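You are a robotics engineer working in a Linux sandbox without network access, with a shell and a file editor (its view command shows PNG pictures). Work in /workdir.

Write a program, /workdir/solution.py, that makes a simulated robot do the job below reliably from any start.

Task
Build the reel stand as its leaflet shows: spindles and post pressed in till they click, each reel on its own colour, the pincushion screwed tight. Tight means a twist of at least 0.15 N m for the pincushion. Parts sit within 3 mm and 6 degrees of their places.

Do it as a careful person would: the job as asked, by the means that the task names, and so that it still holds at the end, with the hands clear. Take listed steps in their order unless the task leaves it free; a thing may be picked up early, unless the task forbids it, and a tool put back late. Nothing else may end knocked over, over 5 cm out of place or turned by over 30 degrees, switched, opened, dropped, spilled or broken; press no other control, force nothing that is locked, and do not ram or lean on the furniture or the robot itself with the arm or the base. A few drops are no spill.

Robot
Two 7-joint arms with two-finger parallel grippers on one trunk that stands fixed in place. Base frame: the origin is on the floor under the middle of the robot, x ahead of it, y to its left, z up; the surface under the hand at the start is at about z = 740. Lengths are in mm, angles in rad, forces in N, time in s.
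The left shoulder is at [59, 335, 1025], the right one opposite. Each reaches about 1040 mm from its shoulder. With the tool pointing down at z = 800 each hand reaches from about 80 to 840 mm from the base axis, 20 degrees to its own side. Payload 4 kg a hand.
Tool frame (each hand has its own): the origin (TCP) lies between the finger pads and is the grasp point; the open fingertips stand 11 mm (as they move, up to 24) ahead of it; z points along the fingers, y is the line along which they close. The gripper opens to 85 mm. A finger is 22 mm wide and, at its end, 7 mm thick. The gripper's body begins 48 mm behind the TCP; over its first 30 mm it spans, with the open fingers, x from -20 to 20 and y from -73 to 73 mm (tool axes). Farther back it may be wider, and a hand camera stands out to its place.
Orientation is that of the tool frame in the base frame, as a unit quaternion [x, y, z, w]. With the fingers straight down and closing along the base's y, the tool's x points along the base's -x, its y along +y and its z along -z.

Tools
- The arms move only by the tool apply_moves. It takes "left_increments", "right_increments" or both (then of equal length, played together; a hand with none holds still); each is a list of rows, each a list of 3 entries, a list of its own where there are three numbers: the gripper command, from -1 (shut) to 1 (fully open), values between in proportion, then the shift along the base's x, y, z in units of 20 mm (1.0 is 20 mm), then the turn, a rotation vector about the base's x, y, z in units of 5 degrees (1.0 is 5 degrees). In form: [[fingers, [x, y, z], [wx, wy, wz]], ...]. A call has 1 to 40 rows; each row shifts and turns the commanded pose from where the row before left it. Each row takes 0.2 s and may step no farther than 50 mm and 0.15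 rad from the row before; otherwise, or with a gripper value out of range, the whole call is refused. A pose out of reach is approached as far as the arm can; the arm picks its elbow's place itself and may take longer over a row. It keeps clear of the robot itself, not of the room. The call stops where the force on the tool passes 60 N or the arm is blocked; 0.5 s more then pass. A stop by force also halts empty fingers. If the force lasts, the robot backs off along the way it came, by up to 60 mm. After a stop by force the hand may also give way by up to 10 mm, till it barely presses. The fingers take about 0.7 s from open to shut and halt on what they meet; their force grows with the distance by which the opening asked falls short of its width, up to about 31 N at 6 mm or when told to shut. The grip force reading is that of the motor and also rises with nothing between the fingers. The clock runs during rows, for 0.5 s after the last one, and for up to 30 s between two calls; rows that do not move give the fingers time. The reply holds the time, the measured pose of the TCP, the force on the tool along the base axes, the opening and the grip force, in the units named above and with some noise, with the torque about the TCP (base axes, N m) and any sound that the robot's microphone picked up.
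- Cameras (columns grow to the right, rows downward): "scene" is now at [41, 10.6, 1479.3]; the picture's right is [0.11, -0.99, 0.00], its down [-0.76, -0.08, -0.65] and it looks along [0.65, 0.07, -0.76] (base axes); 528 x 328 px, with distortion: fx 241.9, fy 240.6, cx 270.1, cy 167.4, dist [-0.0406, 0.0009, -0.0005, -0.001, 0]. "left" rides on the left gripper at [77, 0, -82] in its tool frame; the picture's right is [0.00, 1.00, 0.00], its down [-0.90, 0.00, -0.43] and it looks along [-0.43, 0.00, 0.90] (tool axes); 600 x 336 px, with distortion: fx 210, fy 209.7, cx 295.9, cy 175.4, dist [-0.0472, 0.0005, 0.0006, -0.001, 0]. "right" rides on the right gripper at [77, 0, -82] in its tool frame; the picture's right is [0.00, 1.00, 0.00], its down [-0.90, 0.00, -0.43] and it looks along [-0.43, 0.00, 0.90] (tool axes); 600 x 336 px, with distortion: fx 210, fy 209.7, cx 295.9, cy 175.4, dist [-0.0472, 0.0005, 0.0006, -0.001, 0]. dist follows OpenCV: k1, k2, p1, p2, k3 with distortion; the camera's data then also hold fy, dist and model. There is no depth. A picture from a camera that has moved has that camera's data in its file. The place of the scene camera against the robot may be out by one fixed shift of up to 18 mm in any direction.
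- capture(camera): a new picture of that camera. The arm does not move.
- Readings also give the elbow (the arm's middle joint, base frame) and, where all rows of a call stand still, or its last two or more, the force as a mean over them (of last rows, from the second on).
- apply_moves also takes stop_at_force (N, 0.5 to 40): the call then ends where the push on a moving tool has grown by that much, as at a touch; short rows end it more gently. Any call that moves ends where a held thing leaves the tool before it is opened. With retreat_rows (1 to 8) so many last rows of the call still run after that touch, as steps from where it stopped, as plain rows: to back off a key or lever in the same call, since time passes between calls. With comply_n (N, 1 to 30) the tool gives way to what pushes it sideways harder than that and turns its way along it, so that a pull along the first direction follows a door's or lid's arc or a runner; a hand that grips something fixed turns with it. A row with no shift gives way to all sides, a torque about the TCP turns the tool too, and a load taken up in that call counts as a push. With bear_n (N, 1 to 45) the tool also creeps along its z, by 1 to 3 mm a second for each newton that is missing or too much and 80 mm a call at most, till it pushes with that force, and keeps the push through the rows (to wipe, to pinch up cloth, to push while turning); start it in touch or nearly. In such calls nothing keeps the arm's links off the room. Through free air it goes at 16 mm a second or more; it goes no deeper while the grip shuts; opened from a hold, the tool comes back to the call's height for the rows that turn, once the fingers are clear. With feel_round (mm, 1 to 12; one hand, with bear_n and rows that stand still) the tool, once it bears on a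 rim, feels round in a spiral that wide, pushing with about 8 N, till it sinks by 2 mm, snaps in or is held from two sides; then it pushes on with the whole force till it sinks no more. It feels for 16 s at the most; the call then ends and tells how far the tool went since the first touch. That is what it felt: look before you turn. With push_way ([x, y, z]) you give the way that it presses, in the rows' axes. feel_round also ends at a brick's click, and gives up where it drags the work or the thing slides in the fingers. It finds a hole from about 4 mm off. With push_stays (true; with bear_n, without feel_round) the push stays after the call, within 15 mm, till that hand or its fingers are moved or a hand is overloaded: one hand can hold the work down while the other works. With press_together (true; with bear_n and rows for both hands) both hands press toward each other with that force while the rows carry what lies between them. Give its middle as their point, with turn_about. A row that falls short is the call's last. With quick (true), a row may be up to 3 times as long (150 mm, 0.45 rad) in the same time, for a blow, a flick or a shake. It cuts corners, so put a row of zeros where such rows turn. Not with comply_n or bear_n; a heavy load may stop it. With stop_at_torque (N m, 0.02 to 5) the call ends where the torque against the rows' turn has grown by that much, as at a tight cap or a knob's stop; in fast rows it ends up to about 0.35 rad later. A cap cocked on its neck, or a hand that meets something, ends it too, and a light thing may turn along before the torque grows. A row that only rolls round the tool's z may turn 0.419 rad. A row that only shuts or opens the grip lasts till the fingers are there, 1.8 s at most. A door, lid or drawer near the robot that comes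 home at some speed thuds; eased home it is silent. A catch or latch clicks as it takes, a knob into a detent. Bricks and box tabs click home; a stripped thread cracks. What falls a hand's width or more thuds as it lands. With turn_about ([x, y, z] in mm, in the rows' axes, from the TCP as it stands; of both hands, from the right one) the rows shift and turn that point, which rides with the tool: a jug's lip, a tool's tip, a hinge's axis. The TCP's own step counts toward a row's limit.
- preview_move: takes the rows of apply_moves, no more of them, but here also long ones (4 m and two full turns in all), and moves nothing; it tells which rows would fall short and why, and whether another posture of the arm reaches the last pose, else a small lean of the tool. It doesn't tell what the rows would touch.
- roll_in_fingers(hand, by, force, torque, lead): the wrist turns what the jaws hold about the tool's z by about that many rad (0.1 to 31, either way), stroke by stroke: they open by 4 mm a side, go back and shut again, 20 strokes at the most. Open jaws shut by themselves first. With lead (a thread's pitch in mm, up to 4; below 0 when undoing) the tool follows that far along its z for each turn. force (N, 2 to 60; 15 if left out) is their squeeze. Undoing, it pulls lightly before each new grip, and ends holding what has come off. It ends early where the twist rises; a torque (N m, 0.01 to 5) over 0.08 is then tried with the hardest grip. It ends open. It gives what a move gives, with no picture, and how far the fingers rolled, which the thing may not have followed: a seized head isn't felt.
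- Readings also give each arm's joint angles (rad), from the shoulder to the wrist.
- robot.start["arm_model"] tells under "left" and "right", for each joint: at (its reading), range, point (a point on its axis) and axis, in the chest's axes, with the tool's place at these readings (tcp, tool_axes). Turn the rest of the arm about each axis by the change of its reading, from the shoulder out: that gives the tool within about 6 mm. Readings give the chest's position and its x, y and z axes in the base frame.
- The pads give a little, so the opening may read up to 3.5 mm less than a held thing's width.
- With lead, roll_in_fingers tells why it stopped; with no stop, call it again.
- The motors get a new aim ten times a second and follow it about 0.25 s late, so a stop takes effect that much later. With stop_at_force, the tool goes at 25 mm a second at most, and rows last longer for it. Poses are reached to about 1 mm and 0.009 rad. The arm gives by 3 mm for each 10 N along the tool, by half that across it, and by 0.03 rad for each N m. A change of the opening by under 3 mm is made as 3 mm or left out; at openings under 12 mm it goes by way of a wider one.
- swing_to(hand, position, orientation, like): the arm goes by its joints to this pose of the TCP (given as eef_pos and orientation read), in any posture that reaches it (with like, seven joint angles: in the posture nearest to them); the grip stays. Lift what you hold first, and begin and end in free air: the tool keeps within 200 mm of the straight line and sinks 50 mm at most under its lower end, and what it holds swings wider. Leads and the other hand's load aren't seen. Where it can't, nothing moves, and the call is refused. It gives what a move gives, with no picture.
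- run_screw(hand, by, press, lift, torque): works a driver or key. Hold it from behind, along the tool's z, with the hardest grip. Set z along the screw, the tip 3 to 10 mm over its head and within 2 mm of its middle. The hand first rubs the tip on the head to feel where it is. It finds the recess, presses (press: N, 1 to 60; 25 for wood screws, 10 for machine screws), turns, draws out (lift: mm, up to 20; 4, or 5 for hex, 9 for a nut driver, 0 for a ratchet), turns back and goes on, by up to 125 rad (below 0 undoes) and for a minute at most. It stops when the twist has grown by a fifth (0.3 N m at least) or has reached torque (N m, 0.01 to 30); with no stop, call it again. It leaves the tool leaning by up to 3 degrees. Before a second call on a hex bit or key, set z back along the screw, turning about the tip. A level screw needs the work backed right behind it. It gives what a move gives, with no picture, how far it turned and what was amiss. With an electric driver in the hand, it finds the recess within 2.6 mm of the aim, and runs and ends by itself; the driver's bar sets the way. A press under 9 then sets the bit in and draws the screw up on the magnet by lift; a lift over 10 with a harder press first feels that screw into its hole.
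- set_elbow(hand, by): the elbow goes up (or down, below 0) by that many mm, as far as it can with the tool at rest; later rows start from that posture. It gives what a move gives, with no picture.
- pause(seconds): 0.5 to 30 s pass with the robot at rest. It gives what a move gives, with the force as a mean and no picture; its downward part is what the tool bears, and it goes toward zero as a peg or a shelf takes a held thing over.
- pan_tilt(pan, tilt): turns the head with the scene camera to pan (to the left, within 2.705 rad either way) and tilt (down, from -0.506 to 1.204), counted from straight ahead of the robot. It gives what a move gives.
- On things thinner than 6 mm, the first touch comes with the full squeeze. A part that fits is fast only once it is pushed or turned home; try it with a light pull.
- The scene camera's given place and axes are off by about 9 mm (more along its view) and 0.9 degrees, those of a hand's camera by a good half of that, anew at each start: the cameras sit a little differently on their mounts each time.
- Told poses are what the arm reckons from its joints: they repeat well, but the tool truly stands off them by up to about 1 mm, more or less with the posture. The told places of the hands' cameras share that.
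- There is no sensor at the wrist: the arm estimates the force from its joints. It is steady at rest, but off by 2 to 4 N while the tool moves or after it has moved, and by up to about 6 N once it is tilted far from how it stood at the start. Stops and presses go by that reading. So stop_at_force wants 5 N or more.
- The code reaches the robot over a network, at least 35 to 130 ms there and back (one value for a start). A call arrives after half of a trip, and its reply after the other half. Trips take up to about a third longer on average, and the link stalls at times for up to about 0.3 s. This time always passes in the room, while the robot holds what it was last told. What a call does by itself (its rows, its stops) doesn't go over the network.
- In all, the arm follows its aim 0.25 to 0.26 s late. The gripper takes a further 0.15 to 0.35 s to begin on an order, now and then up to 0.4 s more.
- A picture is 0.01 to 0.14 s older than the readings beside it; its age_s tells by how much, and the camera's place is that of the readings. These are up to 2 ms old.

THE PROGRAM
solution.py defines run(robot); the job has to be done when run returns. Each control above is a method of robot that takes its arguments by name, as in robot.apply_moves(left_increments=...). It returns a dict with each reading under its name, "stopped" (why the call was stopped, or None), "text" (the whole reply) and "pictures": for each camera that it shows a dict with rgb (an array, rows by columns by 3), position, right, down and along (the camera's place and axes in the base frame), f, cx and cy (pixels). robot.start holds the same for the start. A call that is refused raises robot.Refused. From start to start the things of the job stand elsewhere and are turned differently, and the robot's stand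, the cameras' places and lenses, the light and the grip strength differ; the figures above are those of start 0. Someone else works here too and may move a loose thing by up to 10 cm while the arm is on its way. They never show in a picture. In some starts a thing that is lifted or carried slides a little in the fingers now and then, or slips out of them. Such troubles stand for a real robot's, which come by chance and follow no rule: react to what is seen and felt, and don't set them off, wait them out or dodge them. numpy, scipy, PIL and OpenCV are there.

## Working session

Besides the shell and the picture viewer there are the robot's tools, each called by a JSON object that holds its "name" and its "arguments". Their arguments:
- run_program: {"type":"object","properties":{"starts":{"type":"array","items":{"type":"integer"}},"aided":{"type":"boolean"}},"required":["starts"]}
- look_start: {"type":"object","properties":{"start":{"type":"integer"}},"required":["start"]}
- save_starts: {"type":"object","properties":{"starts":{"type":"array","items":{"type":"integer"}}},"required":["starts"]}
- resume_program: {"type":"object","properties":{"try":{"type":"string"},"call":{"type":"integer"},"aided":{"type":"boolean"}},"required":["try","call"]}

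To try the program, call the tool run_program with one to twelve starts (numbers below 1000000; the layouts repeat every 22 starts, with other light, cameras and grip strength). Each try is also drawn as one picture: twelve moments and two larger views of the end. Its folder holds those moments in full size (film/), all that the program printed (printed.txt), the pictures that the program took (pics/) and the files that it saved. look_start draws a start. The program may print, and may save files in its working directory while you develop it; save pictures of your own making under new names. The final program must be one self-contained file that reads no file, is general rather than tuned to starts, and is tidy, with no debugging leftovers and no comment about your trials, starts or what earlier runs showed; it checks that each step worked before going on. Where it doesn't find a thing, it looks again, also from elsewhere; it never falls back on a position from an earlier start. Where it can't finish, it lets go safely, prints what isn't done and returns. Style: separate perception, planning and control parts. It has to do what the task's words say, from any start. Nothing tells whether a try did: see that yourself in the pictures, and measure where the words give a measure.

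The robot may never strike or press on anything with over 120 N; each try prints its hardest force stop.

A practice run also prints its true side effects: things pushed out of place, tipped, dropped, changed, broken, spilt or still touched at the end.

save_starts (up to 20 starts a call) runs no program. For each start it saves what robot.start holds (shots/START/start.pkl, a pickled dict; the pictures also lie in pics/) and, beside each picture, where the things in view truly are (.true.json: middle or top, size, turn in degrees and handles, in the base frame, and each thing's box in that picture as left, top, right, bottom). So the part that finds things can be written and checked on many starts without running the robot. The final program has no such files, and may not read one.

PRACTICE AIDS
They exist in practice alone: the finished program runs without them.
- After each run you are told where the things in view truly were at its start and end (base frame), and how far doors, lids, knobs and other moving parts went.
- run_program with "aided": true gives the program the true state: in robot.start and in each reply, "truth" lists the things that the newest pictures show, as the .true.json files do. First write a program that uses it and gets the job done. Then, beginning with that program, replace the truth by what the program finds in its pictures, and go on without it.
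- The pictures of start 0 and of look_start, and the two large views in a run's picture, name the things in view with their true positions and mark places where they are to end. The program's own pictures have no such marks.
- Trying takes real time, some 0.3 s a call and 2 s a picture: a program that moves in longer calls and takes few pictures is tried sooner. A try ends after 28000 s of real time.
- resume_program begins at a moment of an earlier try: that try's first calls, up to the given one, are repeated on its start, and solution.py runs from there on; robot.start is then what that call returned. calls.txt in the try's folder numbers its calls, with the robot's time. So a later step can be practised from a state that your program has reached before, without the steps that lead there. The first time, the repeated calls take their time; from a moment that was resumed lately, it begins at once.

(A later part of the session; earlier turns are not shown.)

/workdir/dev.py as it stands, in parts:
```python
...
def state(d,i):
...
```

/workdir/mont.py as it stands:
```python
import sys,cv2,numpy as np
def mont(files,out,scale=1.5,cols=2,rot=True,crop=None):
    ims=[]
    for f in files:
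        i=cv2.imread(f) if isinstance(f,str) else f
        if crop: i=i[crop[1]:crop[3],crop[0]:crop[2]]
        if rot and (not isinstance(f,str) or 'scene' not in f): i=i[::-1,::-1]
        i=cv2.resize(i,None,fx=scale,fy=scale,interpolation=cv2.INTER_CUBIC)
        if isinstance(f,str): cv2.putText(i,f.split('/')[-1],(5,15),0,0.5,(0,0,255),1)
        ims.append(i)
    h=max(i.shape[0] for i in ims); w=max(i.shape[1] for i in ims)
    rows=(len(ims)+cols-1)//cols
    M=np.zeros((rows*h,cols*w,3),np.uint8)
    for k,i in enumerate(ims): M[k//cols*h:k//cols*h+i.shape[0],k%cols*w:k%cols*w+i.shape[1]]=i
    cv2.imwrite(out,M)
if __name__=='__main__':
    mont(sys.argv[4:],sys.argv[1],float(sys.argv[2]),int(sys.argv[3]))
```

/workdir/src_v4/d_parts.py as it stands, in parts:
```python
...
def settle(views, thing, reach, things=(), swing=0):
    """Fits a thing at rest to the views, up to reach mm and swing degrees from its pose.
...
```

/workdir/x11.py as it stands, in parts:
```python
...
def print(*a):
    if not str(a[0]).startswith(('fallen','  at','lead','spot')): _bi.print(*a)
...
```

{"name": "run_program", "arguments": {"starts": [5500,5501,5502,5503,5504,5505,5506,5507,5508,5509,5510,5511]}}

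```text
start 5500: the program ran to its end; ended at 997 s after 687 calls; force stops 0; side effects: none; picture: runs/057_start5500/film.png
truly, at the start (base frame, mm): reel stand base middle [714.0, 2.0, 758.0], turned -97.0 degrees; red cotton reel middle [730.0, 418.0, 763.0], turned 61.0 degrees; orange cotton reel middle [625.0, 213.0, 763.0], turned -164.0 degrees; yellow cotton reel middle [786.0, 221.0, 763.0], turned 83.0 degrees; green cotton reel middle [592.0, 404.0, 763.0], turned 150.0 degrees; blue cotton reel middle [544.0, 16.0, 763.0], turned -12.0 degrees; purple cotton reel middle [546.0, 228.0, 763.0], turned 125.0 degrees; bobbin disc middle [666.0, -214.0, 752.0], turned 122.0 degrees; bobbin middle [673.0, -348.0, 746.0], turned -139.0 degrees; bobbin middle [546.0, -139.0, 746.0], turned 64.0 degrees; bobbin middle [784.0, -243.0, 746.0], turned -34.0 degrees; bobbin middle [554.0, -372.0, 746.0], turned -103.0 degrees; spindle middle [578.0, 307.0, 783.0], turned -83.0 degrees; spindle middle [618.0, 312.0, 783.0], turned -83.0 degrees; spindle middle [658.0, 316.0, 783.0], turned -83.0 degrees; spindle middle [698.0, 321.0, 783.0], turned -83.0 degrees
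truly, at the end (base frame, mm): reel stand base middle [718.0, 2.0, 758.0], turned -98.0 degrees; red cotton reel middle [656.0, 49.0, 785.0], turned 19.0 degrees; orange cotton reel middle [729.0, 79.0, 785.0], turned 178.0 degrees; yellow cotton reel middle [790.0, 32.0, 785.0], turned 69.0 degrees; green cotton reel middle [780.0, -45.0, 785.0], turned 115.0 degrees; blue cotton reel middle [708.0, -76.0, 785.0], turned -11.0 degrees; purple cotton reel middle [646.0, -28.0, 785.0], turned 104.0 degrees; bobbin disc middle [718.0, 2.0, 869.0], turned 81.0 degrees; bobbin middle [711.0, -35.0, 871.0], turned -84.0 degrees; bobbin middle [755.0, -4.0, 871.0], turned 46.0 degrees; bobbin middle [681.0, 8.0, 871.0], turned -23.0 degrees; bobbin middle [724.0, 40.0, 871.0], turned -41.0 degrees; spindle middle [790.0, 32.0, 786.0], turned -102.0 degrees; spindle middle [779.0, -45.0, 786.0], turned -109.0 degrees; spindle middle [728.0, 80.0, 786.0], turned -101.0 degrees; spindle middle [707.0, -75.0, 786.0], turned -114.0 degrees
684 tight 2156.0 [-0.08 -0.03  0.01  0.46  0.54] 0.17

start 5501: the program ran to its end; ended at 1129 s after 745 calls; force stops 0; side effects: none; picture: runs/057_start5501/film.png
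truly, at the start (base frame, mm): reel stand base middle [700.0, 0.0, 758.0], turned -90.0 degrees; red cotton reel middle [659.0, 289.0, 763.0], turned 42.0 degrees; orange cotton reel middle [757.0, 171.0, 763.0], turned 98.0 degrees; yellow cotton reel middle [572.0, 290.0, 763.0], turned -67.0 degrees; green cotton reel middle [556.0, 76.0, 763.0], turned -171.0 degrees; blue cotton reel middle [727.0, 267.0, 763.0], turned -147.0 degrees; purple cotton reel middle [589.0, 212.0, 763.0], turned -155.0 degrees; bobbin disc middle [618.0, -287.0, 752.0], turned 83.0 degrees; bobbin middle [692.0, -382.0, 746.0], turned 41.0 degrees; bobbin middle [659.0, -168.0, 746.0], turned 75.0 degrees; bobbin middle [763.0, -205.0, 746.0], turned -56.0 degrees; bobbin middle [552.0, -134.0, 746.0], turned 122.0 degrees; spindle middle [595.0, 391.0, 783.0], turned -88.0 degrees; spindle middle [635.0, 392.0, 783.0], turned -88.0 degrees; spindle middle [675.0, 393.0, 783.0], turned -88.0 degrees; spindle middle [715.0, 394.0, 783.0], turned -88.0 degrees
truly, at the end (base frame, mm): reel stand base middle [697.0, 1.0, 758.0], turned -88.0 degrees; red cotton reel middle [629.0, 38.0, 785.0], turned 21.0 degrees; orange cotton reel middle [695.0, 79.0, 785.0], turned 91.0 degrees; yellow cotton reel middle [764.0, 42.0, 785.0], turned -83.0 degrees; green cotton reel middle [766.0, -36.0, 785.0], turned -164.0 degrees; blue cotton reel middle [699.0, -77.0, 785.0], turned -172.0 degrees; purple cotton reel middle [630.0, -39.0, 785.0], turned -172.0 degrees; bobbin disc middle [697.0, 1.0, 869.0], turned 91.0 degrees; bobbin middle [696.0, 39.0, 871.0], turned 114.0 degrees; bobbin middle [698.0, -36.0, 871.0], turned 127.0 degrees; bobbin middle [660.0, 0.0, 871.0], turned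 -37.0 degrees; bobbin middle [735.0, 2.0, 871.0], turned 119.0 degrees; spindle middle [766.0, -36.0, 786.0], turned -137.0 degrees; spindle middle [764.0, 42.0, 786.0], turned -115.0 degrees; spindle middle [695.0, 79.0, 786.0], turned -27.0 degrees; spindle middle [699.0, -77.0, 786.0], turned -124.0 degrees
Looking again: the spindle has left the fingers
  at 78
fallen [(90, 0.82)]
102 inspect spindle [ 593. -101.  744.] 0.82
lead -0.55 -0.65
102 right spindle [ 593. -101.  744.] right 3.9 lean -15 8 to [594. 392. 746.] 0
119 set down spindle (0, 0) 4.6
spot 0.33
385 bobbin 0.48 [-1.1  1.1  0. ]
404 bobbin 0.26 [-0.2  0.8 -0.1]
411 wiggle bobbin 2.5 at -1.3
448 cushion 0.92 [-1.4  0.6 -2. ]
742 tight 2156.0 [0.01 0.1  0.04 0.54 0.49] 0.09

start 5502: the program ran to its end; ended at 942 s after 681 calls; force stops 0; side effects: none; picture: runs/057_start5502/film.png
truly, at the start (base frame, mm): reel stand base middle [704.0, -73.0, 758.0], turned 94.0 degrees; red cotton reel middle [755.0, 160.0, 763.0], turned -174.0 degrees; orange cotton reel middle [586.0, 85.0, 763.0], turned -59.0 degrees; yellow cotton reel middle [686.0, 125.0, 763.0], turned -143.0 degrees; green cotton reel middle [549.0, -13.0, 763.0], turned 75.0 degrees; blue cotton reel middle [582.0, 163.0, 763.0], turned -117.0 degrees; purple cotton reel middle [793.0, 78.0, 763.0], turned 3.0 degrees; bobbin disc middle [592.0, -278.0, 752.0], turned -97.0 degrees; bobbin middle [562.0, -388.0, 746.0], turned 145.0 degrees; bobbin middle [736.0, -247.0, 746.0], turned -102.0 degrees; bobbin middle [787.0, -391.0, 746.0], turned 44.0 degrees; bobbin middle [808.0, -266.0, 746.0], turned -175.0 degrees; spindle middle [557.0, 278.0, 783.0], turned -97.0 degrees; spindle middle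 [596.0, 272.0, 783.0], turned -97.0 degrees; spindle middle [636.0, 267.0, 783.0], turned -97.0 degrees; spindle middle [676.0, 262.0, 783.0], turned -97.0 degrees
truly, at the end (base frame, mm): reel stand base middle [705.0, -72.0, 758.0], turned 94.0 degrees; red cotton reel middle [775.0, -107.0, 785.0], turned 165.0 degrees; orange cotton reel middle [710.0, -151.0, 785.0], turned -70.0 degrees; yellow cotton reel middle [640.0, -115.0, 785.0], turned -163.0 degrees; green cotton reel middle [634.0, -37.0, 785.0], turned 69.0 degrees; blue cotton reel middle [700.0, 6.0, 785.0], turned -127.0 degrees; purple cotton reel middle [770.0, -29.0, 785.0], turned -6.0 degrees; bobbin disc middle [705.0, -72.0, 869.0], turned -85.0 degrees; bobbin middle [742.0, -69.0, 871.0], turned 172.0 degrees; bobbin middle [708.0, -109.0, 871.0], turned -48.0 degrees; bobbin middle [702.0, -35.0, 871.0], turned 123.0 degrees; bobbin middle [667.0, -76.0, 871.0], turned -157.0 degrees; spindle middle [775.0, -106.0, 786.0], turned -123.0 degrees; spindle middle [770.0, -29.0, 786.0], turned -118.0 degrees; spindle middle [710.0, -150.0, 786.0], turned -128.0 degrees; spindle middle [700.0, 6.0, 786.0], turned -118.0 degrees
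677 tight 2142.0 [ 0.03 -0.01  0.    0.36  0.81] 0.1

start 5503: the program ran to its end; ended at 982 s after 680 calls; force stops 0; side effects: none; picture: runs/057_start5503/film.png
truly, at the start (base frame, mm): reel stand base middle [706.0, -1.0, 758.0], turned -87.0 degrees; red cotton reel middle [556.0, 93.0, 763.0], turned -137.0 degrees; orange cotton reel middle [544.0, 12.0, 763.0], turned -141.0 degrees; yellow cotton reel middle [660.0, 419.0, 763.0], turned -44.0 degrees; green cotton reel middle [650.0, 185.0, 763.0], turned 5.0 degrees; blue cotton reel middle [727.0, 175.0, 763.0], turned -78.0 degrees; purple cotton reel middle [647.0, 267.0, 763.0], turned -144.0 degrees; bobbin disc middle [603.0, -255.0, 752.0], turned -83.0 degrees; bobbin middle [699.0, -309.0, 746.0], turned 120.0 degrees; bobbin middle [730.0, -169.0, 746.0], turned 3.0 degrees; bobbin middle [549.0, -150.0, 746.0], turned 83.0 degrees; bobbin middle [761.0, -261.0, 746.0], turned -100.0 degrees; spindle middle [590.0, 352.0, 783.0], turned -92.0 degrees; spindle middle [630.0, 350.0, 783.0], turned -92.0 degrees; spindle middle [670.0, 349.0, 783.0], turned -92.0 degrees; spindle middle [710.0, 347.0, 783.0], turned -92.0 degrees
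truly, at the end (base frame, mm): reel stand base middle [707.0, 2.0, 758.0], turned -89.0 degrees; red cotton reel middle [639.0, 41.0, 785.0], turned -139.0 degrees; orange cotton reel middle [705.0, 80.0, 785.0], turned -130.0 degrees; yellow cotton reel middle [774.0, 42.0, 785.0], turned -76.0 degrees; green cotton reel middle [775.0, -35.0, 785.0], turned -10.0 degrees; blue cotton reel middle [708.0, -76.0, 785.0], turned -100.0 degrees; purple cotton reel middle [639.0, -37.0, 785.0], turned -172.0 degrees; bobbin disc middle [707.0, 2.0, 869.0], turned -91.0 degrees; bobbin middle [706.0, -35.0, 871.0], turned 180.0 degrees; bobbin middle [708.0, 40.0, 871.0], turned 56.0 degrees; bobbin middle [744.0, 2.0, 871.0], turned 85.0 degrees; bobbin middle [669.0, 3.0, 871.0], turned -78.0 degrees; spindle middle [775.0, -36.0, 786.0], turned -124.0 degrees; spindle middle [774.0, 42.0, 786.0], turned -119.0 degrees; spindle middle [707.0, -76.0, 786.0], turned -129.0 degrees; spindle middle [706.0, 80.0, 786.0], turned -118.0 degrees
high reel 3.1
364 bobbin 0.87 [-1.4 -0.4 -2.6]
676 tight 2142.0 [ 0.04  0.   -0.17  0.25  0.35] 0.16

start 5504: the program ran to its end; ended at 983 s after 696 calls; force stops 0; side effects: none; picture: runs/057_start5504/film.png
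truly, at the start (base frame, mm): reel stand base middle [728.0, -97.0, 758.0], turned -90.0 degrees; red cotton reel middle [558.0, 4.0, 763.0], turned -119.0 degrees; orange cotton reel middle [574.0, 67.0, 763.0], turned 3.0 degrees; yellow cotton reel middle [634.0, 68.0, 763.0], turned 64.0 degrees; green cotton reel middle [745.0, 117.0, 763.0], turned -32.0 degrees; blue cotton reel middle [775.0, 181.0, 763.0], turned 94.0 degrees; purple cotton reel middle [554.0, -71.0, 763.0], turned -54.0 degrees; bobbin disc middle [681.0, -303.0, 752.0], turned -173.0 degrees; bobbin middle [581.0, -275.0, 746.0], turned -113.0 degrees; bobbin middle [585.0, -449.0, 746.0], turned -4.0 degrees; bobbin middle [535.0, -261.0, 746.0], turned -54.0 degrees; bobbin middle [815.0, -397.0, 746.0], turned 151.0 degrees; spindle middle [585.0, 264.0, 783.0], turned -81.0 degrees; spindle middle [624.0, 271.0, 783.0], turned -81.0 degrees; spindle middle [664.0, 277.0, 783.0], turned -81.0 degrees; spindle middle [703.0, 284.0, 783.0], turned -81.0 degrees
truly, at the end (base frame, mm): reel stand base middle [732.0, -98.0, 758.0], turned -90.0 degrees; red cotton reel middle [665.0, -59.0, 785.0], turned -116.0 degrees; orange cotton reel middle [732.0, -20.0, 785.0], turned 2.0 degrees; yellow cotton reel middle [800.0, -59.0, 785.0], turned 49.0 degrees; green cotton reel middle [799.0, -137.0, 785.0], turned -52.0 degrees; blue cotton reel middle [732.0, -176.0, 785.0], turned 68.0 degrees; purple cotton reel middle [665.0, -138.0, 785.0], turned -62.0 degrees; bobbin disc middle [732.0, -98.0, 869.0], turned -180.0 degrees; bobbin middle [731.0, -135.0, 871.0], turned -46.0 degrees; bobbin middle [732.0, -60.0, 871.0], turned 82.0 degrees; bobbin middle [769.0, -98.0, 871.0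], turned -45.0 degrees; bobbin middle [694.0, -98.0, 871.0], turned 176.0 degrees; spindle middle [799.0, -137.0, 786.0], turned -105.0 degrees; spindle middle [799.0, -59.0, 786.0], turned -103.0 degrees; spindle middle [732.0, -176.0, 786.0], turned -112.0 degrees; spindle middle [732.0, -20.0, 786.0], turned -104.0 degrees
692 tight 2156.0 [0.06 0.09 0.14 0.15 0.54] 0.14

start 5505: the program ran to its end; ended at 964 s after 675 calls; force stops 0; side effects: none; picture: runs/057_start5505/film.png
truly, at the start (base frame, mm): reel stand base middle [719.0, 14.0, 758.0], turned -83.0 degrees; red cotton reel middle [799.0, 191.0, 763.0], turned -80.0 degrees; orange cotton reel middle [601.0, 186.0, 763.0], turned 78.0 degrees; yellow cotton reel middle [672.0, 413.0, 763.0], turned -45.0 degrees; green cotton reel middle [555.0, -25.0, 763.0], turned -15.0 degrees; blue cotton reel middle [600.0, 411.0, 763.0], turned 20.0 degrees; purple cotton reel middle [716.0, 247.0, 763.0], turned 149.0 degrees; bobbin disc middle [660.0, -200.0, 752.0], turned -117.0 degrees; bobbin middle [645.0, -305.0, 746.0], turned 32.0 degrees; bobbin middle [549.0, -332.0, 746.0], turned 81.0 degrees; bobbin middle [663.0, -355.0, 746.0], turned 103.0 degrees; bobbin middle [712.0, -314.0, 746.0], turned -144.0 degrees; spindle middle [595.0, 350.0, 783.0], turned -90.0 degrees; spindle middle [635.0, 350.0, 783.0], turned -90.0 degrees; spindle middle [675.0, 350.0, 783.0], turned -90.0 degrees; spindle middle [715.0, 350.0, 783.0], turned -90.0 degrees
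truly, at the end (base frame, mm): reel stand base middle [721.0, 17.0, 758.0], turned -84.0 degrees; red cotton reel middle [650.0, 48.0, 785.0], turned -98.0 degrees; orange cotton reel middle [712.0, 94.0, 785.0], turned 72.0 degrees; yellow cotton reel middle [784.0, 63.0, 785.0], turned -64.0 degrees; green cotton reel middle [792.0, -14.0, 785.0], turned -24.0 degrees; blue cotton reel middle [730.0, -60.0, 785.0], turned -48.0 degrees; purple cotton reel middle [658.0, -29.0, 785.0], turned 126.0 degrees; bobbin disc middle [721.0, 18.0, 869.0], turned -84.0 degrees; bobbin middle [725.0, -20.0, 871.0], turned 103.0 degrees; bobbin middle [758.0, 22.0, 871.0], turned 106.0 degrees; bobbin middle [717.0, 55.0, 871.0], turned -175.0 degrees; bobbin middle [684.0, 14.0, 871.0], turned -117.0 degrees; spindle middle [792.0, -14.0, 786.0], turned -122.0 degrees; spindle middle [784.0, 63.0, 786.0], turned -114.0 degrees; spindle middle [729.0, -60.0, 786.0], turned -124.0 degrees; spindle middle [713.0, 95.0, 786.0], turned -113.0 degrees
672 tight 2142.0 [-0.09 -0.02  0.07  0.12  0.49] 0.18

start 5506: the program ran to its end; ended at 970 s after 679 calls; force stops 0; side effects: none; picture: runs/057_start5506/film.png
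truly, at the start (base frame, mm): reel stand base middle [691.0, 108.0, 758.0], turned -13.0 degrees; red cotton reel middle [639.0, 367.0, 763.0], turned -62.0 degrees; orange cotton reel middle [542.0, 371.0, 763.0], turned -167.0 degrees; yellow cotton reel middle [795.0, 497.0, 763.0], turned -87.0 degrees; green cotton reel middle [640.0, 281.0, 763.0], turned -95.0 degrees; blue cotton reel middle [759.0, 304.0, 763.0], turned -61.0 degrees; purple cotton reel middle [762.0, 379.0, 763.0], turned -89.0 degrees; bobbin disc middle [609.0, -108.0, 752.0], turned -94.0 degrees; bobbin middle [618.0, -225.0, 746.0], turned 140.0 degrees; bobbin middle [814.0, -230.0, 746.0], turned -29.0 degrees; bobbin middle [554.0, -260.0, 746.0], turned 149.0 degrees; bobbin middle [805.0, -75.0, 746.0], turned -175.0 degrees; spindle middle [590.0, 442.0, 783.0], turned -92.0 degrees; spindle middle [630.0, 441.0, 783.0], turned -92.0 degrees; spindle middle [670.0, 440.0, 783.0], turned -92.0 degrees; spindle middle [710.0, 439.0, 783.0], turned -92.0 degrees
truly, at the end (base frame, mm): reel stand base middle [693.0, 112.0, 758.0], turned -15.0 degrees; red cotton reel middle [638.0, 57.0, 785.0], turned -93.0 degrees; orange cotton reel middle [618.0, 132.0, 785.0], turned 166.0 degrees; yellow cotton reel middle [673.0, 187.0, 785.0], turned -136.0 degrees; green cotton reel middle [748.0, 167.0, 785.0], turned -107.0 degrees; blue cotton reel middle [768.0, 93.0, 785.0], turned -80.0 degrees; purple cotton reel middle [713.0, 37.0, 785.0], turned -71.0 degrees; bobbin disc middle [693.0, 113.0, 869.0], turned -105.0 degrees; bobbin middle [702.0, 149.0, 871.0], turned -176.0 degrees; bobbin middle [656.0, 122.0, 871.0], turned -10.0 degrees; bobbin middle [729.0, 103.0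, 871.0], turned 141.0 degrees; bobbin middle [683.0, 76.0, 871.0], turned -154.0 degrees; spindle middle [768.0, 92.0, 786.0], turned -125.0 degrees; spindle middle [748.0, 167.0, 786.0], turned -118.0 degrees; spindle middle [713.0, 37.0, 786.0], turned -129.0 degrees; spindle middle [673.0, 188.0, 786.0], turned -119.0 degrees
381 cushion 0.88 [ 0.5 -1.2 -2.4]
676 tight 2156.0 [-0.14  0.04 -0.05  0.45  0.73] 0.17

start 5507: the program ran to its end; ended at 931 s after 684 calls; force stops 0; side effects: none; picture: runs/057_start5507/film.png
truly, at the start (base frame, mm): reel stand base middle [704.0, -12.0, 758.0], turned -91.0 degrees; red cotton reel middle [646.0, 138.0, 763.0], turned -85.0 degrees; orange cotton reel middle [799.0, 275.0, 763.0], turned -157.0 degrees; yellow cotton reel middle [563.0, 125.0, 763.0], turned 89.0 degrees; green cotton reel middle [658.0, 281.0, 763.0], turned 21.0 degrees; blue cotton reel middle [626.0, 208.0, 763.0], turned 10.0 degrees; purple cotton reel middle [777.0, 179.0, 763.0], turned 37.0 degrees; bobbin disc middle [606.0, -230.0, 752.0], turned -114.0 degrees; bobbin middle [814.0, -370.0, 746.0], turned -97.0 degrees; bobbin middle [564.0, 43.0, 746.0], turned -126.0 degrees; bobbin middle [729.0, -309.0, 746.0], turned -153.0 degrees; bobbin middle [643.0, -391.0, 746.0], turned 46.0 degrees; spindle middle [572.0, 368.0, 783.0], turned -91.0 degrees; spindle middle [612.0, 368.0, 783.0], turned -91.0 degrees; spindle middle [652.0, 367.0, 783.0], turned -91.0 degrees; spindle middle [692.0, 367.0, 783.0], turned -91.0 degrees
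truly, at the end (base frame, mm): reel stand base middle [706.0, -8.0, 758.0], turned -91.0 degrees; red cotton reel middle [640.0, 32.0, 785.0], turned -95.0 degrees; orange cotton reel middle [708.0, 69.0, 785.0], turned -176.0 degrees; yellow cotton reel middle [775.0, 29.0, 785.0], turned 89.0 degrees; green cotton reel middle [773.0, -49.0, 785.0], turned -3.0 degrees; blue cotton reel middle [705.0, -86.0, 785.0], turned -12.0 degrees; purple cotton reel middle [637.0, -46.0, 785.0], turned 16.0 degrees; bobbin disc middle [706.0, -8.0, 869.0], turned -91.0 degrees; bobbin middle [668.0, -7.0, 871.0], turned -67.0 degrees; bobbin middle [743.0, -9.0, 871.0], turned -113.0 degrees; bobbin middle [705.0, -45.0, 871.0], turned -91.0 degrees; bobbin middle [707.0, 29.0, 871.0], turned 118.0 degrees; spindle middle [774.0, 29.0, 786.0], turned -119.0 degrees; spindle middle [773.0, -49.0, 786.0], turned -123.0 degrees; spindle middle [704.0, -86.0, 786.0], turned -128.0 degrees; spindle middle [639.0, 32.0, 786.0], turned -123.0 degrees
680 tight 2156.0 [-0.01  0.11  0.24  0.33  0.48] 0.2

start 5508: the program ran to its end; ended at 1005 s after 714 calls; force stops 0; side effects: none; picture: runs/057_start5508/film.png
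truly, at the start (base frame, mm): reel stand base middle [704.0, -10.0, 758.0], turned -83.0 degrees; red cotton reel middle [528.0, 105.0, 763.0], turned -54.0 degrees; orange cotton reel middle [593.0, 293.0, 763.0], turned -80.0 degrees; yellow cotton reel middle [719.0, 283.0, 763.0], turned -8.0 degrees; green cotton reel middle [728.0, 205.0, 763.0], turned -140.0 degrees; blue cotton reel middle [657.0, 244.0, 763.0], turned 23.0 degrees; purple cotton reel middle [802.0, 236.0, 763.0], turned 100.0 degrees; bobbin disc middle [611.0, -208.0, 752.0], turned -173.0 degrees; bobbin middle [725.0, -169.0, 746.0], turned -61.0 degrees; bobbin middle [762.0, -349.0, 746.0], turned 177.0 degrees; bobbin middle [605.0, -320.0, 746.0], turned -165.0 degrees; bobbin middle [680.0, -332.0, 746.0], turned 16.0 degrees; spindle middle [605.0, 356.0, 783.0], turned -90.0 degrees; spindle middle [645.0, 356.0, 783.0], turned -90.0 degrees; spindle middle [685.0, 356.0, 783.0], turned -90.0 degrees; spindle middle [725.0, 355.0, 783.0], turned -90.0 degrees
truly, at the end (base frame, mm): reel stand base middle [709.0, -9.0, 758.0], turned -84.0 degrees; red cotton reel middle [638.0, 22.0, 785.0], turned -56.0 degrees; orange cotton reel middle [700.0, 68.0, 785.0], turned -80.0 degrees; yellow cotton reel middle [772.0, 37.0, 785.0], turned -27.0 degrees; green cotton reel middle [781.0, -41.0, 785.0], turned -151.0 degrees; blue cotton reel middle [717.0, -87.0, 785.0], turned -2.0 degrees; purple cotton reel middle [646.0, -56.0, 785.0], turned 74.0 degrees; bobbin disc middle [709.0, -9.0, 869.0], turned -175.0 degrees; bobbin middle [705.0, 28.0, 871.0], turned 4.0 degrees; bobbin middle [671.0, -13.0, 871.0], turned -158.0 degrees; bobbin middle [746.0, -6.0, 871.0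], turned -142.0 degrees; bobbin middle [712.0, -47.0, 871.0], turned 78.0 degrees; spindle middle [780.0, -41.0, 786.0], turned -121.0 degrees; spindle middle [772.0, 36.0, 786.0], turned -116.0 degrees; spindle middle [717.0, -87.0, 786.0], turned -127.0 degrees; spindle middle [701.0, 68.0, 786.0], turned -115.0 degrees
115 spindle 0.82 [-2.7  0.7 -8. ]
117 gauged -1.3
Looking again: the reel isn't where it was
  at 151
398 bobbin 0.80 [-1.2 -0.6 -3.9]
710 tight 2142.0 [ 0.08 -0.11 -0.01  0.41  0.51] 0.22

start 5509: the program ran to its end; ended at 1311 s after 919 calls; force stops 0; side effects: none; picture: runs/057_start5509/film.png
truly, at the start (base frame, mm): reel stand base middle [694.0, 39.0, 758.0], turned 175.0 degrees; red cotton reel middle [610.0, 202.0, 763.0], turned -173.0 degrees; orange cotton reel middle [570.0, 411.0, 763.0], turned -29.0 degrees; yellow cotton reel middle [608.0, 268.0, 763.0], turned -124.0 degrees; green cotton reel middle [732.0, 434.0, 763.0], turned -151.0 degrees; blue cotton reel middle [660.0, 408.0, 763.0], turned -169.0 degrees; purple cotton reel middle [740.0, 241.0, 763.0], turned -19.0 degrees; bobbin disc middle [597.0, -234.0, 752.0], turned -165.0 degrees; bobbin middle [517.0, -18.0, 746.0], turned 59.0 degrees; bobbin middle [702.0, -286.0, 746.0], turned 104.0 degrees; bobbin middle [648.0, -134.0, 746.0], turned -100.0 degrees; bobbin middle [718.0, -351.0, 746.0], turned 80.0 degrees; spindle middle [604.0, 340.0, 783.0], turned -91.0 degrees; spindle middle [644.0, 339.0, 783.0], turned -91.0 degrees; spindle middle [684.0, 338.0, 783.0], turned -91.0 degrees; spindle middle [724.0, 337.0, 783.0], turned -91.0 degrees
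truly, at the end (base frame, mm): reel stand base middle [695.0, 42.0, 758.0], turned 175.0 degrees; red cotton reel middle [739.0, 106.0, 785.0], turned 173.0 degrees; orange cotton reel middle [772.0, 36.0, 785.0], turned -60.0 degrees; yellow cotton reel middle [729.0, -28.0, 785.0], turned -146.0 degrees; green cotton reel middle [651.0, -22.0, 785.0], turned 168.0 degrees; blue cotton reel middle [618.0, 48.0, 785.0], turned 157.0 degrees; purple cotton reel middle [662.0, 112.0, 785.0], turned -32.0 degrees; bobbin disc middle [695.0, 42.0, 869.0], turned 174.0 degrees; bobbin middle [732.0, 38.0, 871.0], turned 70.0 degrees; bobbin middle [700.0, 80.0, 871.0], turned 152.0 degrees; bobbin middle [691.0, 5.0, 871.0], turned -50.0 degrees; bobbin middle [658.0, 47.0, 871.0], turned 102.0 degrees; spindle middle [773.0, 36.0, 786.0], turned -114.0 degrees; spindle middle [739.0, 107.0, 786.0], turned -110.0 degrees; spindle middle [729.0, -28.0, 786.0], turned -120.0 degrees; spindle middle [662.0, 113.0, 786.0], turned -112.0 degrees
Looking again: the bobbin isn't where it was
  at 321
351 bobbin 0.50 [-0.8 -0.9  0.2]
357 doubt bobbin [ 2.7 -0.2  0. ] 0.72
360 doubt bobbin [ 2.6 -0.1  0. ] 1.0
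362 doubt bobbin [ 2.8 -0.   0. ] 1.0
Looking again: the bobbin isn't on its seat
  at 363
392 bobbin 0.48 [-1.1 -0.8  0.2]
399 wiggle bobbin 2.5 at -3.7
412 wiggle bobbin 2.5 at -4.2
424 wiggle bobbin 2.5 at -3.6
437 wiggle bobbin 2.5 at -0.7
Looking again: the bobbin doesn't go onto its seat
  at 441
446 set down bobbin (0, 0) -0.5
484 wiggle bobbin 2.5 at -4.8
498 wiggle bobbin 2.5 at -4.4
511 wiggle bobbin 2.5 at -4.2
525 wiggle bobbin 2.5 at -2.9
Looking again: the bobbin doesn't go onto its seat
  at 529
534 set down bobbin (0, 0) -0.1
916 tight 2156.0 [-0.1  -0.06  0.16  0.2   0.44] 0.24

start 5510: the program ran to its end; ended at 657 s after 313 calls; force stops 0; side effects: rs spindle on the floor; picture: runs/057_start5510/film.png
truly, at the start (base frame, mm): reel stand base middle [638.0, -46.0, 758.0], turned -86.0 degrees; red cotton reel middle [568.0, 412.0, 763.0], turned -68.0 degrees; orange cotton reel middle [539.0, 296.0, 763.0], turned -13.0 degrees; yellow cotton reel middle [778.0, 262.0, 763.0], turned -109.0 degrees; green cotton reel middle [709.0, 124.0, 763.0], turned -78.0 degrees; blue cotton reel middle [591.0, 117.0, 763.0], turned 175.0 degrees; purple cotton reel middle [776.0, 112.0, 763.0], turned -101.0 degrees; bobbin disc middle [622.0, -287.0, 752.0], turned 178.0 degrees; bobbin middle [777.0, -396.0, 746.0], turned 56.0 degrees; bobbin middle [716.0, -353.0, 746.0], turned 151.0 degrees; bobbin middle [639.0, -370.0, 746.0], turned 59.0 degrees; bobbin middle [710.0, -249.0, 746.0], turned -97.0 degrees; spindle middle [601.0, 346.0, 783.0], turned -91.0 degrees; spindle middle [641.0, 345.0, 783.0], turned -91.0 degrees; spindle middle [681.0, 344.0, 783.0], turned -91.0 degrees; spindle middle [721.0, 344.0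, 783.0], turned -91.0 degrees
truly, at the end (base frame, mm): reel stand base middle [638.0, -46.0, 758.0], turned -86.0 degrees; red cotton reel middle [568.0, 412.0, 763.0], turned -68.0 degrees; orange cotton reel middle [539.0, 296.0, 763.0], turned -13.0 degrees; yellow cotton reel middle [778.0, 262.0, 763.0], turned -109.0 degrees; green cotton reel middle [709.0, 124.0, 763.0], turned -78.0 degrees; blue cotton reel middle [591.0, 117.0, 763.0], turned 175.0 degrees; purple cotton reel middle [776.0, 112.0, 763.0], turned -101.0 degrees; bobbin disc middle [622.0, -287.0, 752.0], turned 178.0 degrees; bobbin middle [777.0, -396.0, 746.0], turned 56.0 degrees; bobbin middle [716.0, -353.0, 746.0], turned 151.0 degrees; bobbin middle [639.0, -370.0, 746.0], turned 59.0 degrees; bobbin middle [710.0, -249.0, 746.0], turned -97.0 degrees; spindle middle [708.0, -80.0, 786.0], turned -125.0 degrees; spindle middle [703.0, -3.0, 786.0], turned -133.0 degrees; spindle middle [644.0, -124.0, 786.0], turned -143.0 degrees; spindle middle [633.0, 32.0, 786.0], turned -120.0 degrees
53 spindle 1.00 [ -2.3   1.3 -10. ]
55 gauged -1.6
79 spindle 0.65 [ -0.6   1.6 -26. ]
81 gauged -27.4
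83 spindle 1.00 [ -1.8   1.5 -11.1]
Looking again: the spindle has left the fingers
  at 121
152 spindle 0.96 [ -2.3   1.4 -11. ]
154 gauged -1.8
Looking again: the fingers missed the spindle
  at 175
Looking again: the spindle isn't where it was
  at 195
Looking again: the spindle isn't where it was
  at 217
Looking again: the spindle isn't where it was
  at 242
Looking again: the spindle isn't where it was
  at 268
Looking again: the spindle isn't where it was
  at 289
Looking again: the spindle isn't where it was
  at 311
Stopped: the spindle couldn't be fitted. Not done: 1 x spindle, 6 x reel, 1 x post, 1 x disc, 4 x bobbin, 1 x cushion

start 5511: the program ran to its end; ended at 949 s after 691 calls; force stops 0; side effects: none; picture: runs/057_start5511/film.png
truly, at the start (base frame, mm): reel stand base middle [717.0, 83.0, 758.0], turned 180.0 degrees; red cotton reel middle [723.0, 371.0, 763.0], turned -155.0 degrees; orange cotton reel middle [533.0, 356.0, 763.0], turned 16.0 degrees; yellow cotton reel middle [601.0, 249.0, 763.0], turned -82.0 degrees; green cotton reel middle [568.0, 148.0, 763.0], turned 157.0 degrees; blue cotton reel middle [794.0, 513.0, 763.0], turned -129.0 degrees; purple cotton reel middle [702.0, 276.0, 763.0], turned -164.0 degrees; bobbin disc middle [634.0, -214.0, 752.0], turned 92.0 degrees; bobbin middle [588.0, -56.0, 746.0], turned 169.0 degrees; bobbin middle [822.0, -161.0, 746.0], turned 10.0 degrees; bobbin middle [632.0, -54.0, 746.0], turned 119.0 degrees; bobbin middle [778.0, -172.0, 746.0], turned -48.0 degrees; spindle middle [595.0, 450.0, 783.0], turned -90.0 degrees; spindle middle [635.0, 450.0, 783.0], turned -90.0 degrees; spindle middle [675.0, 450.0, 783.0], turned -90.0 degrees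; spindle middle [715.0, 450.0, 783.0], turned -90.0 degrees
truly, at the end (base frame, mm): reel stand base middle [717.0, 83.0, 758.0], turned 179.0 degrees; red cotton reel middle [758.0, 150.0, 785.0], turned -174.0 degrees; orange cotton reel middle [796.0, 82.0, 785.0], turned -6.0 degrees; yellow cotton reel middle [756.0, 15.0, 785.0], turned -99.0 degrees; green cotton reel middle [677.0, 16.0, 785.0], turned 150.0 degrees; blue cotton reel middle [639.0, 84.0, 785.0], turned -176.0 degrees; purple cotton reel middle [680.0, 151.0, 785.0], turned -177.0 degrees; bobbin disc middle [717.0, 83.0, 869.0], turned 88.0 degrees; bobbin middle [755.0, 82.0, 871.0], turned -177.0 degrees; bobbin middle [680.0, 84.0, 871.0], turned 21.0 degrees; bobbin middle [719.0, 121.0, 871.0], turned 95.0 degrees; bobbin middle [716.0, 46.0, 871.0], turned -2.0 degrees; spindle middle [795.0, 82.0, 786.0], turned -122.0 degrees; spindle middle [757.0, 150.0, 786.0], turned -117.0 degrees; spindle middle [755.0, 15.0, 786.0], turned -125.0 degrees; spindle middle [679.0, 151.0, 786.0], turned -117.0 degrees
282 pressed on post True
316 bobbin 0.85 [-1.9  0.4 -2.4]
688 tight 2142.0 [ 0.   -0.03  0.03  0.51  0.73] 0.12
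```

```bash
cd /workdir && python lg.py 057_start5510 106 176 | cut -c1-160
```

```text
106 t189 l 16 [6.0] p630.3,32.9,802.3 y-27 F-0.5,1.3,2.7 w8.2   put>insert>start_on_seat>feel_to
107 t192 l 9 [18] p630.2,32.9,801.0 y-28 F0.0,0.6,3.2 w8.2 STOP snap put>insert>press>feel_to
108 t193 l 1  p630.2,32.8,801.0 y-28 F-0.1,1.0,2.3 w26.5   put>release>set_opening
109 t195 l 6  p630.3,33.5,885.0 y-28 F-0.4,1.7,0.3 w26.5   put>rise>move
110 capture left put>sits>look
111 t197 l 9  p759.9,341.7,864.5 y0 F1.7,0.6,0.7 w26.5   take>seize>travel>move
112 t198 l 1  p758.0,343.2,862.3 y0 F1.6,0.7,1.4 w26.5   take>seize>travel>move
113 capture left take>seize>confirm>look
114 t199 l 1  p758.5,342.1,861.3 y1 F0.5,1.1,1.2 w26.5   take>seize>move
115 t202 l 13 [6.0] p758.9,342.1,798.6 y1 F0.0,0.5,2.2 w26.5   take>seize>feel_to
116 capture left take>seize>confirm>look
117 t204 l 1  p758.8,341.9,798.6 y0 F0.1,1.1,1.3 w8.2   take>seize>grip>set_opening
118 t205 l 3  p758.6,342.1,825.5 y0 F1.2,1.9,0.5 w8.2   take>rise>move
119 t207 l 3  p758.4,342.0,898.3 y0 F0.3,1.0,0.2 w8.2   put>insert>start_on_seat>aim>travel>rise>move
120 t210 l 12  p559.7,-78.2,899.6 y-40 F-0.6,2.4,0.1 w0.0 STOP thud put>insert>start_on_seat>aim>travel>move
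121 t211 l 1  p559.7,-78.1,899.6 y-40 F-0.6,2.2,-0.5 w26.1  thud, thud let_go>release>set_opening
122 t212 l 2  p559.7,-77.6,940.1 y-40 F-1.4,2.5,-0.6 w26.1   look_again>sweep_views>rise>move
123 t215 l 11  p610.8,349.8,985.8 y-0 F0.8,-0.9,0.9 w85.0   look_again>sweep_views>look_from>travel>move
124 t216 l 1  p609.5,349.7,984.0 y-0 F1.7,0.0,0.6 w85.0   look_again>sweep_views>look_from>travel>move
125 capture left look_again>sweep_views>look_from>look
126 t218 l 3  p710.6,319.6,985.2 y0 F-0.6,0.8,1.2 w85.0   look_again>sweep_views>look_from>travel>move
127 capture left look_again>sweep_views>look_from>look
128 t219 l 5  p639.3,161.2,985.1 y-15 F-0.6,1.3,1.4 w85.0   look_again>sweep_views>look_from>travel>move
129 t220 l 1  p640.5,159.5,985.1 y-15 F-0.3,1.0,1.7 w85.0   look_again>sweep_views>look_from>travel>move
130 capture left look_again>sweep_views>look_from>look
131 t223 l 8  p539.2,440.7,990.0 y0 F1.5,0.7,0.6 w85.0   look_again>use>park>travel>move
132 t224 l 1  p540.3,439.3,989.4 y-0 F0.5,1.3,0.6 w85.0   look_again>use>park>travel>move
133 t225 r 3  p609.9,-350.2,984.0 y-0 F1.6,-2.3,-1.2 w85.0   look_again>sweep_views>look_from>travel>move
134 t226 r 1  p609.8,-350.0,985.7 y0 F2.5,-1.6,-1.4 w85.0   look_again>sweep_views>look_from>travel>move
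135 capture right look_again>sweep_views>look_from>look
136 t227 r 3  p710.4,-319.7,984.4 y-0 F-0.2,-2.8,-0.2 w85.0   look_again>sweep_views>look_from>travel>move
137 capture right look_again>sweep_views>look_from>look
138 t229 r 5  p639.8,-160.7,985.2 y15 F1.9,-1.9,-1.1 w85.0   look_again>sweep_views>look_from>travel>move
139 capture right look_again>sweep_views>look_from>look
140 t261 r 8  p539.9,-440.1,990.2 y0 F0.3,0.1,1.0 w85.0   take>use>park>travel>move
141 t264 l 8  p798.6,342.8,865.2 y1 F1.8,-0.2,0.5 w26.5   take>seize>travel>move
142 t266 l 1  p798.7,340.8,860.7 y0 F1.3,0.4,1.9 w26.5   take>seize>travel>move
143 capture left take>seize>confirm>look
144 t267 l 1  p798.7,342.1,861.8 y0 F1.2,0.5,1.6 w26.5   take>seize>move
145 t270 l 13 [6.0] p799.0,342.3,798.2 y1 F0.8,0.7,0.1 w26.5   take>seize>feel_to
146 capture left take>seize>confirm>look
147 t272 l 1  p799.0,342.3,798.0 y1 F0.4,0.9,0.0 w8.2   take>seize>grip>set_opening
148 t273 l 3  p798.6,342.3,824.5 y1 F1.0,0.6,-0.8 w8.2   take>rise>move
149 t274 l 3  p798.5,341.9,897.7 y1 F2.2,0.6,1.0 w8.2   put>insert>start_on_seat>aim>travel>rise>move
150 t278 l 13  p559.9,-77.0,897.7 y-40 F-1.3,2.0,0.5 w8.2   put>insert>start_on_seat>aim>travel>move
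151 t279 l 3  p559.5,-78.5,843.4 y-40 F-1.6,1.7,1.3 w8.2   put>insert>start_on_seat>aim>travel>move
152 capture left put>insert>start_on_seat>aim>look
153 t284 l 29 [6.0] p559.1,-78.2,814.0 y-40 F-1.1,1.2,2.2 w8.2 STOP  put>insert>start_on_seat>aim>gauge>feel_down>feel_to
154 t286 l 3  p559.3,-78.9,899.1 y-40 F0.0,1.8,-0.7 w8.2   put>insert>start_on_seat>aim>travel>rise>move
155 t288 l 1  p559.2,-76.5,900.0 y-39 F0.4,1.9,-0.9 w8.2   put>insert>start_on_seat>aim>travel>move
156 t289 l 3  p559.5,-77.1,845.6 y-40 F0.0,2.2,0.6 w8.2   put>insert>start_on_seat>aim>travel>move
157 capture left put>insert>start_on_seat>aim>look
158 t292 l 6 [6.0] p572.1,-89.0,825.3 y-39 F-0.7,3.9,1.4 w8.2   put>insert>start_on_seat>approach>feel_to
159 t295 l 16 [6.0] p572.1,-88.2,811.5 y-39 F-0.5,2.5,0.9 w8.2 STOP  put>insert>start_on_seat>feel_to
160 t299 l 16  p571.3,-88.2,807.4 y-39 F-0.1,1.4,1.3 w8.2   put>insert>start_on_seat>wiggle
161 t300 l 4 [6.0] p572.0,-88.9,802.8 y-39 F-0.5,1.9,1.8 w8.2   put>insert>start_on_seat>feel_to
162 t302 l 9 [18] p571.6,-88.7,800.0 y-39 F-0.4,1.3,2.4 w8.2 STOP snap put>insert>press>feel_to
163 t304 l 1  p571.5,-88.7,800.0 y-39 F-0.2,1.1,2.0 w26.5   put>release>set_opening
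164 t306 l 6  p571.8,-88.2,883.8 y-39 F0.1,2.0,1.1 w26.5   put>rise>move
165 capture left put>sits>look
166 t309 l 11  p599.2,345.8,865.1 y1 F1.1,0.2,0.5 w26.5   take>seize>travel>move
167 t310 l 1  p598.6,345.7,862.3 y1 F1.1,0.5,0.7 w26.5   take>seize>travel>move
168 capture left take>seize>confirm>look
169 t311 l 1  p599.9,346.7,861.1 y1 F1.4,0.4,0.8 w26.5   take>seize>move
170 t314 l 13 [6.0] p600.1,346.5,799.2 y1 F0.1,0.8,1.9 w26.5   take>seize>feel_to
171 capture left take>seize>confirm>look
172 t315 l 1  p598.3,346.7,798.0 y1 F1.2,1.3,1.3 w26.5   take>seize>move
173 t316 l 1  p598.3,346.5,798.0 y1 F1.0,1.1,1.3 w0.0   take>seize>grip>set_opening
174 t318 l 1  p598.3,346.5,798.0 y1 F1.2,1.1,1.3 w26.1   take>seize>grip>release>set_opening
175 t319 l 5  p597.9,346.2,941.4 y1 F1.0,0.8,0.9 w26.1   look_again>sweep_views>rise>move
```

```bash
cd /workdir && python lg.py 057_start5509 345 402 | cut -c1-150
```

```text
345 capture right take>seize>confirm>look
346 t525 r 1  p693.6,-287.4,768.4 y4 F0.1,1.6,1.1 w20.4   take>seize>grip>set_opening
347 t526 r 3  p694.2,-286.9,794.8 y4 F-1.9,-1.3,-1.6 w20.4   take>rise>move
348 t528 r 5  p693.5,-286.8,943.2 y4 F0.5,-0.1,-1.5 w20.4   put>insert>start_on_seat>aim>travel>rise>move
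349 t531 r 9  p692.2,71.0,942.7 y63 F-0.3,-1.5,-0.1 w20.4   put>insert>start_on_seat>aim>travel>move
350 t532 r 1  p691.9,71.9,939.4 y63 F-2.3,-1.5,-0.9 w20.4   put>insert>start_on_seat>aim>travel>move
351 capture right put>insert>start_on_seat>aim>look
352 t534 r 5 [6.0] p691.6,69.8,918.1 y63 F-0.8,-1.4,-0.4 w20.4   put>insert>start_on_seat>approach>feel_to
353 t538 r 15 [6.0] p690.6,70.3,895.2 y63 F1.9,0.8,-0.7 w20.4   put>insert>start_on_seat>feel_to
354 t539 r 1 [6.0] p690.7,70.3,893.3 y63 F1.1,2.6,1.4 w20.4   put>insert>slide_home>feel_down>feel_to
355 t540 r 1  p690.8,69.1,892.0 y63 F0.9,0.4,-1.9 w31.1   put>release>set_opening
356 t542 r 4  p691.4,69.8,938.0 y63 F-1.0,-1.9,-2.2 w31.1   put>rise>move
357 capture right put>sits>look
358 t544 r 7  p648.1,69.5,931.8 y8 F1.5,-1.0,1.1 w31.1   put>sits>look_from>travel>move
359 t545 r 1  p649.0,69.8,933.3 y8 F-1.1,0.1,1.0 w31.1   put>sits>look_from>travel>move
360 capture right put>sits>look_from>look
361 t548 r 7  p670.5,37.7,933.3 y58 F-0.2,0.0,-0.9 w31.1   put>sits>look_from>travel>move
362 capture right put>sits>look_from>look
363 t548 r 1  p670.3,37.3,939.9 y58 F0.2,-2.0,-0.4 w31.1   look_again>sweep_views>rise>move
364 t552 r 12  p550.0,-410.5,985.1 y-0 F-0.6,0.3,1.2 w84.7   look_again>sweep_views>look_from>travel>move
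365 capture right look_again>sweep_views>look_from>look
366 t554 r 3  p649.4,-380.0,984.9 y-0 F-0.2,0.4,0.0 w84.7   look_again>sweep_views>look_from>travel>move
367 capture right look_again>sweep_views>look_from>look
368 t556 r 5  p581.0,-219.8,985.6 y15 F-1.3,-1.7,1.1 w84.7   look_again>sweep_views>look_from>travel>move
369 t557 r 1  p580.8,-219.7,984.5 y15 F0.5,-1.6,0.5 w84.7   look_again>sweep_views>look_from>travel>move
370 capture right look_again>sweep_views>look_from>look
371 t559 r 6  p539.5,-439.7,989.6 y0 F-0.2,0.0,0.3 w84.7   look_again>use>park>travel>move
372 t561 l 4  p549.7,290.6,985.7 y0 F-2.8,0.2,-0.6 w85.1   look_again>sweep_views>look_from>travel>move
373 capture left look_again>sweep_views>look_from>look
374 t563 l 3  p650.0,259.2,985.0 y0 F-1.0,0.0,0.8 w85.1   look_again>sweep_views>look_from>travel>move
375 capture left look_again>sweep_views>look_from>look
376 t565 l 5  p580.3,100.7,983.9 y-15 F-0.2,0.6,-0.7 w85.1   look_again>sweep_views>look_from>travel>move
377 t567 l 1  p579.5,99.0,985.5 y-15 F-0.5,1.4,-2.8 w85.1   look_again>sweep_views>look_from>travel>move
378 capture left look_again>sweep_views>look_from>look
379 t576 l 9  p540.3,441.5,990.2 y0 F0.5,1.4,-2.0 w85.1   take>use>park>travel>move
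380 t577 l 1  p539.6,438.8,990.0 y-0 F-0.8,2.1,-0.7 w85.1   take>use>park>travel>move
381 t580 r 7  p709.6,-351.1,804.6 y-2 F-0.2,-0.5,-1.3 w31.1   take>seize>travel>move
382 t581 r 1  p710.7,-350.8,796.9 y-2 F-2.5,-1.1,-0.5 w31.1   take>seize>travel>move
383 capture right take>seize>confirm>look
384 t582 r 1  p710.5,-350.6,798.9 y-1 F-1.9,-1.0,-0.7 w31.1   take>seize>move
385 t584 r 7 [6.0] p709.4,-351.4,768.2 y-1 F0.9,-0.1,1.3 w31.1   take>seize>feel_to
386 capture right take>seize>confirm>look
387 t586 r 1  p709.3,-351.3,767.3 y-1 F0.7,-0.7,1.1 w20.7   take>seize>grip>set_opening
388 t587 r 3  p709.5,-351.2,794.2 y-1 F-0.4,-1.1,-0.6 w20.7   take>rise>move
389 t588 r 5  p708.7,-351.1,942.0 y-1 F0.4,-0.5,1.2 w20.7   put>insert>start_on_seat>aim>travel>rise>move
390 t591 r 11  p692.5,70.6,940.7 y63 F-0.1,-1.1,0.5 w20.7   put>insert>start_on_seat>aim>travel>move
391 t592 r 1  p692.8,71.4,937.8 y63 F-1.0,-1.9,1.3 w20.7   put>insert>start_on_seat>aim>travel>move
392 capture right put>insert>start_on_seat>aim>look
393 t594 r 5 [6.0] p692.7,69.2,916.5 y63 F-0.5,-2.5,1.1 w20.7   put>insert>start_on_seat>approach>feel_to
394 t597 r 15 [6.0] p693.1,70.4,903.2 y63 F-1.9,-1.0,6.2 w20.7   put>insert>start_on_seat>feel_to
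395 t598 r 1  p692.8,70.2,903.7 y63 F-0.7,-2.0,-0.6 w20.7   put>insert>start_on_seat>feel_to>ease
396 t602 r 16  p692.6,70.3,903.1 y64 F-0.7,-2.1,3.0 w20.7   put>insert>start_on_seat>wiggle
397 t603 r 1  p692.6,70.3,903.3 y63 F-0.2,-1.8,0.4 w20.7   put>insert>start_on_seat>wiggle>ease
398 t604 r 6 [6.0] p693.2,70.6,903.2 y63 F0.1,-2.1,1.4 w20.7 STOP  put>insert>start_on_seat>feel_to
399 t608 r 16  p692.7,70.7,902.7 y63 F-2.6,-1.4,3.8 w20.7   put>insert>start_on_seat>wiggle
400 t609 r 1  p692.7,70.7,902.8 y63 F-1.0,-0.7,0.0 w20.7   put>insert>start_on_seat>wiggle>ease
401 t611 r 6 [6.0] p692.7,70.6,902.8 y63 F-1.1,-0.8,0.5 w20.7 STOP  put>insert>start_on_seat>feel_to
```

```bash
cd /workdir && cat > t58.py <<'EOF'
import dev
from dev import *
d='057_start5509'
for i in (351,357,360,362,392):
    n=state(d,i); disc=[t for t in n.mounted if t.kind=='disc'][0]
    p,met=settle([n.v],disc,3,[t for t in n.things],5)
    print(i,'base',n.base.pose.pos.round(1),round(n.base.pose.yaw,1),'disc',disc.pose.pos.round(1),round(disc.pose.yaw,1),'refit',p.pos.round(1),round(p.yaw,1),round(met,2))
EOF
timeout 560 python t58.py; grep -h doubt runs/0{39,4,5}*/printed.txt | cut -c1-80
```

```text
replayed only 917 920
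351 base [693.3  40.3 739.8] 175.4 disc [692.9  40.3 856.8] 176.3 refit [693.3  38.5 856.8] 171.2 0.6
357 base [693.2  38.8 739.6] 175.4 disc [693.3  38.3 856.6] 176.5 refit [692.9  38.6 856.6] 173.1 0.7
360 base [692.8  39.  739.4] 175.4 disc [692.9  38.5 856.4] 176.5 refit [692.7  40.1 856.4] 173.2 0.8
362 base [692.8  40.4 739.1] 175.3 disc [692.9  39.9 856.1] 176.5 refit [693.   39.  856.1] 172.9 0.88
392 base [693.3  40.7 739.4] 175.4 disc [693.4  40.2 856.4] 176.5 refit [693.   38.1 856.4] 174.3 0.67
400 doubt cushion [3.7 0.8 0. ] 1.0
402 doubt cushion [3.5 1.1 0. ] 1.0
405 doubt cushion [ 2.5 -0.3  0. ] 1.0
357 doubt bobbin [ 2.7 -0.2  0. ] 0.72
360 doubt bobbin [ 2.6 -0.1  0. ] 1.0
362 doubt bobbin [ 2.8 -0.   0. ] 1.0
```

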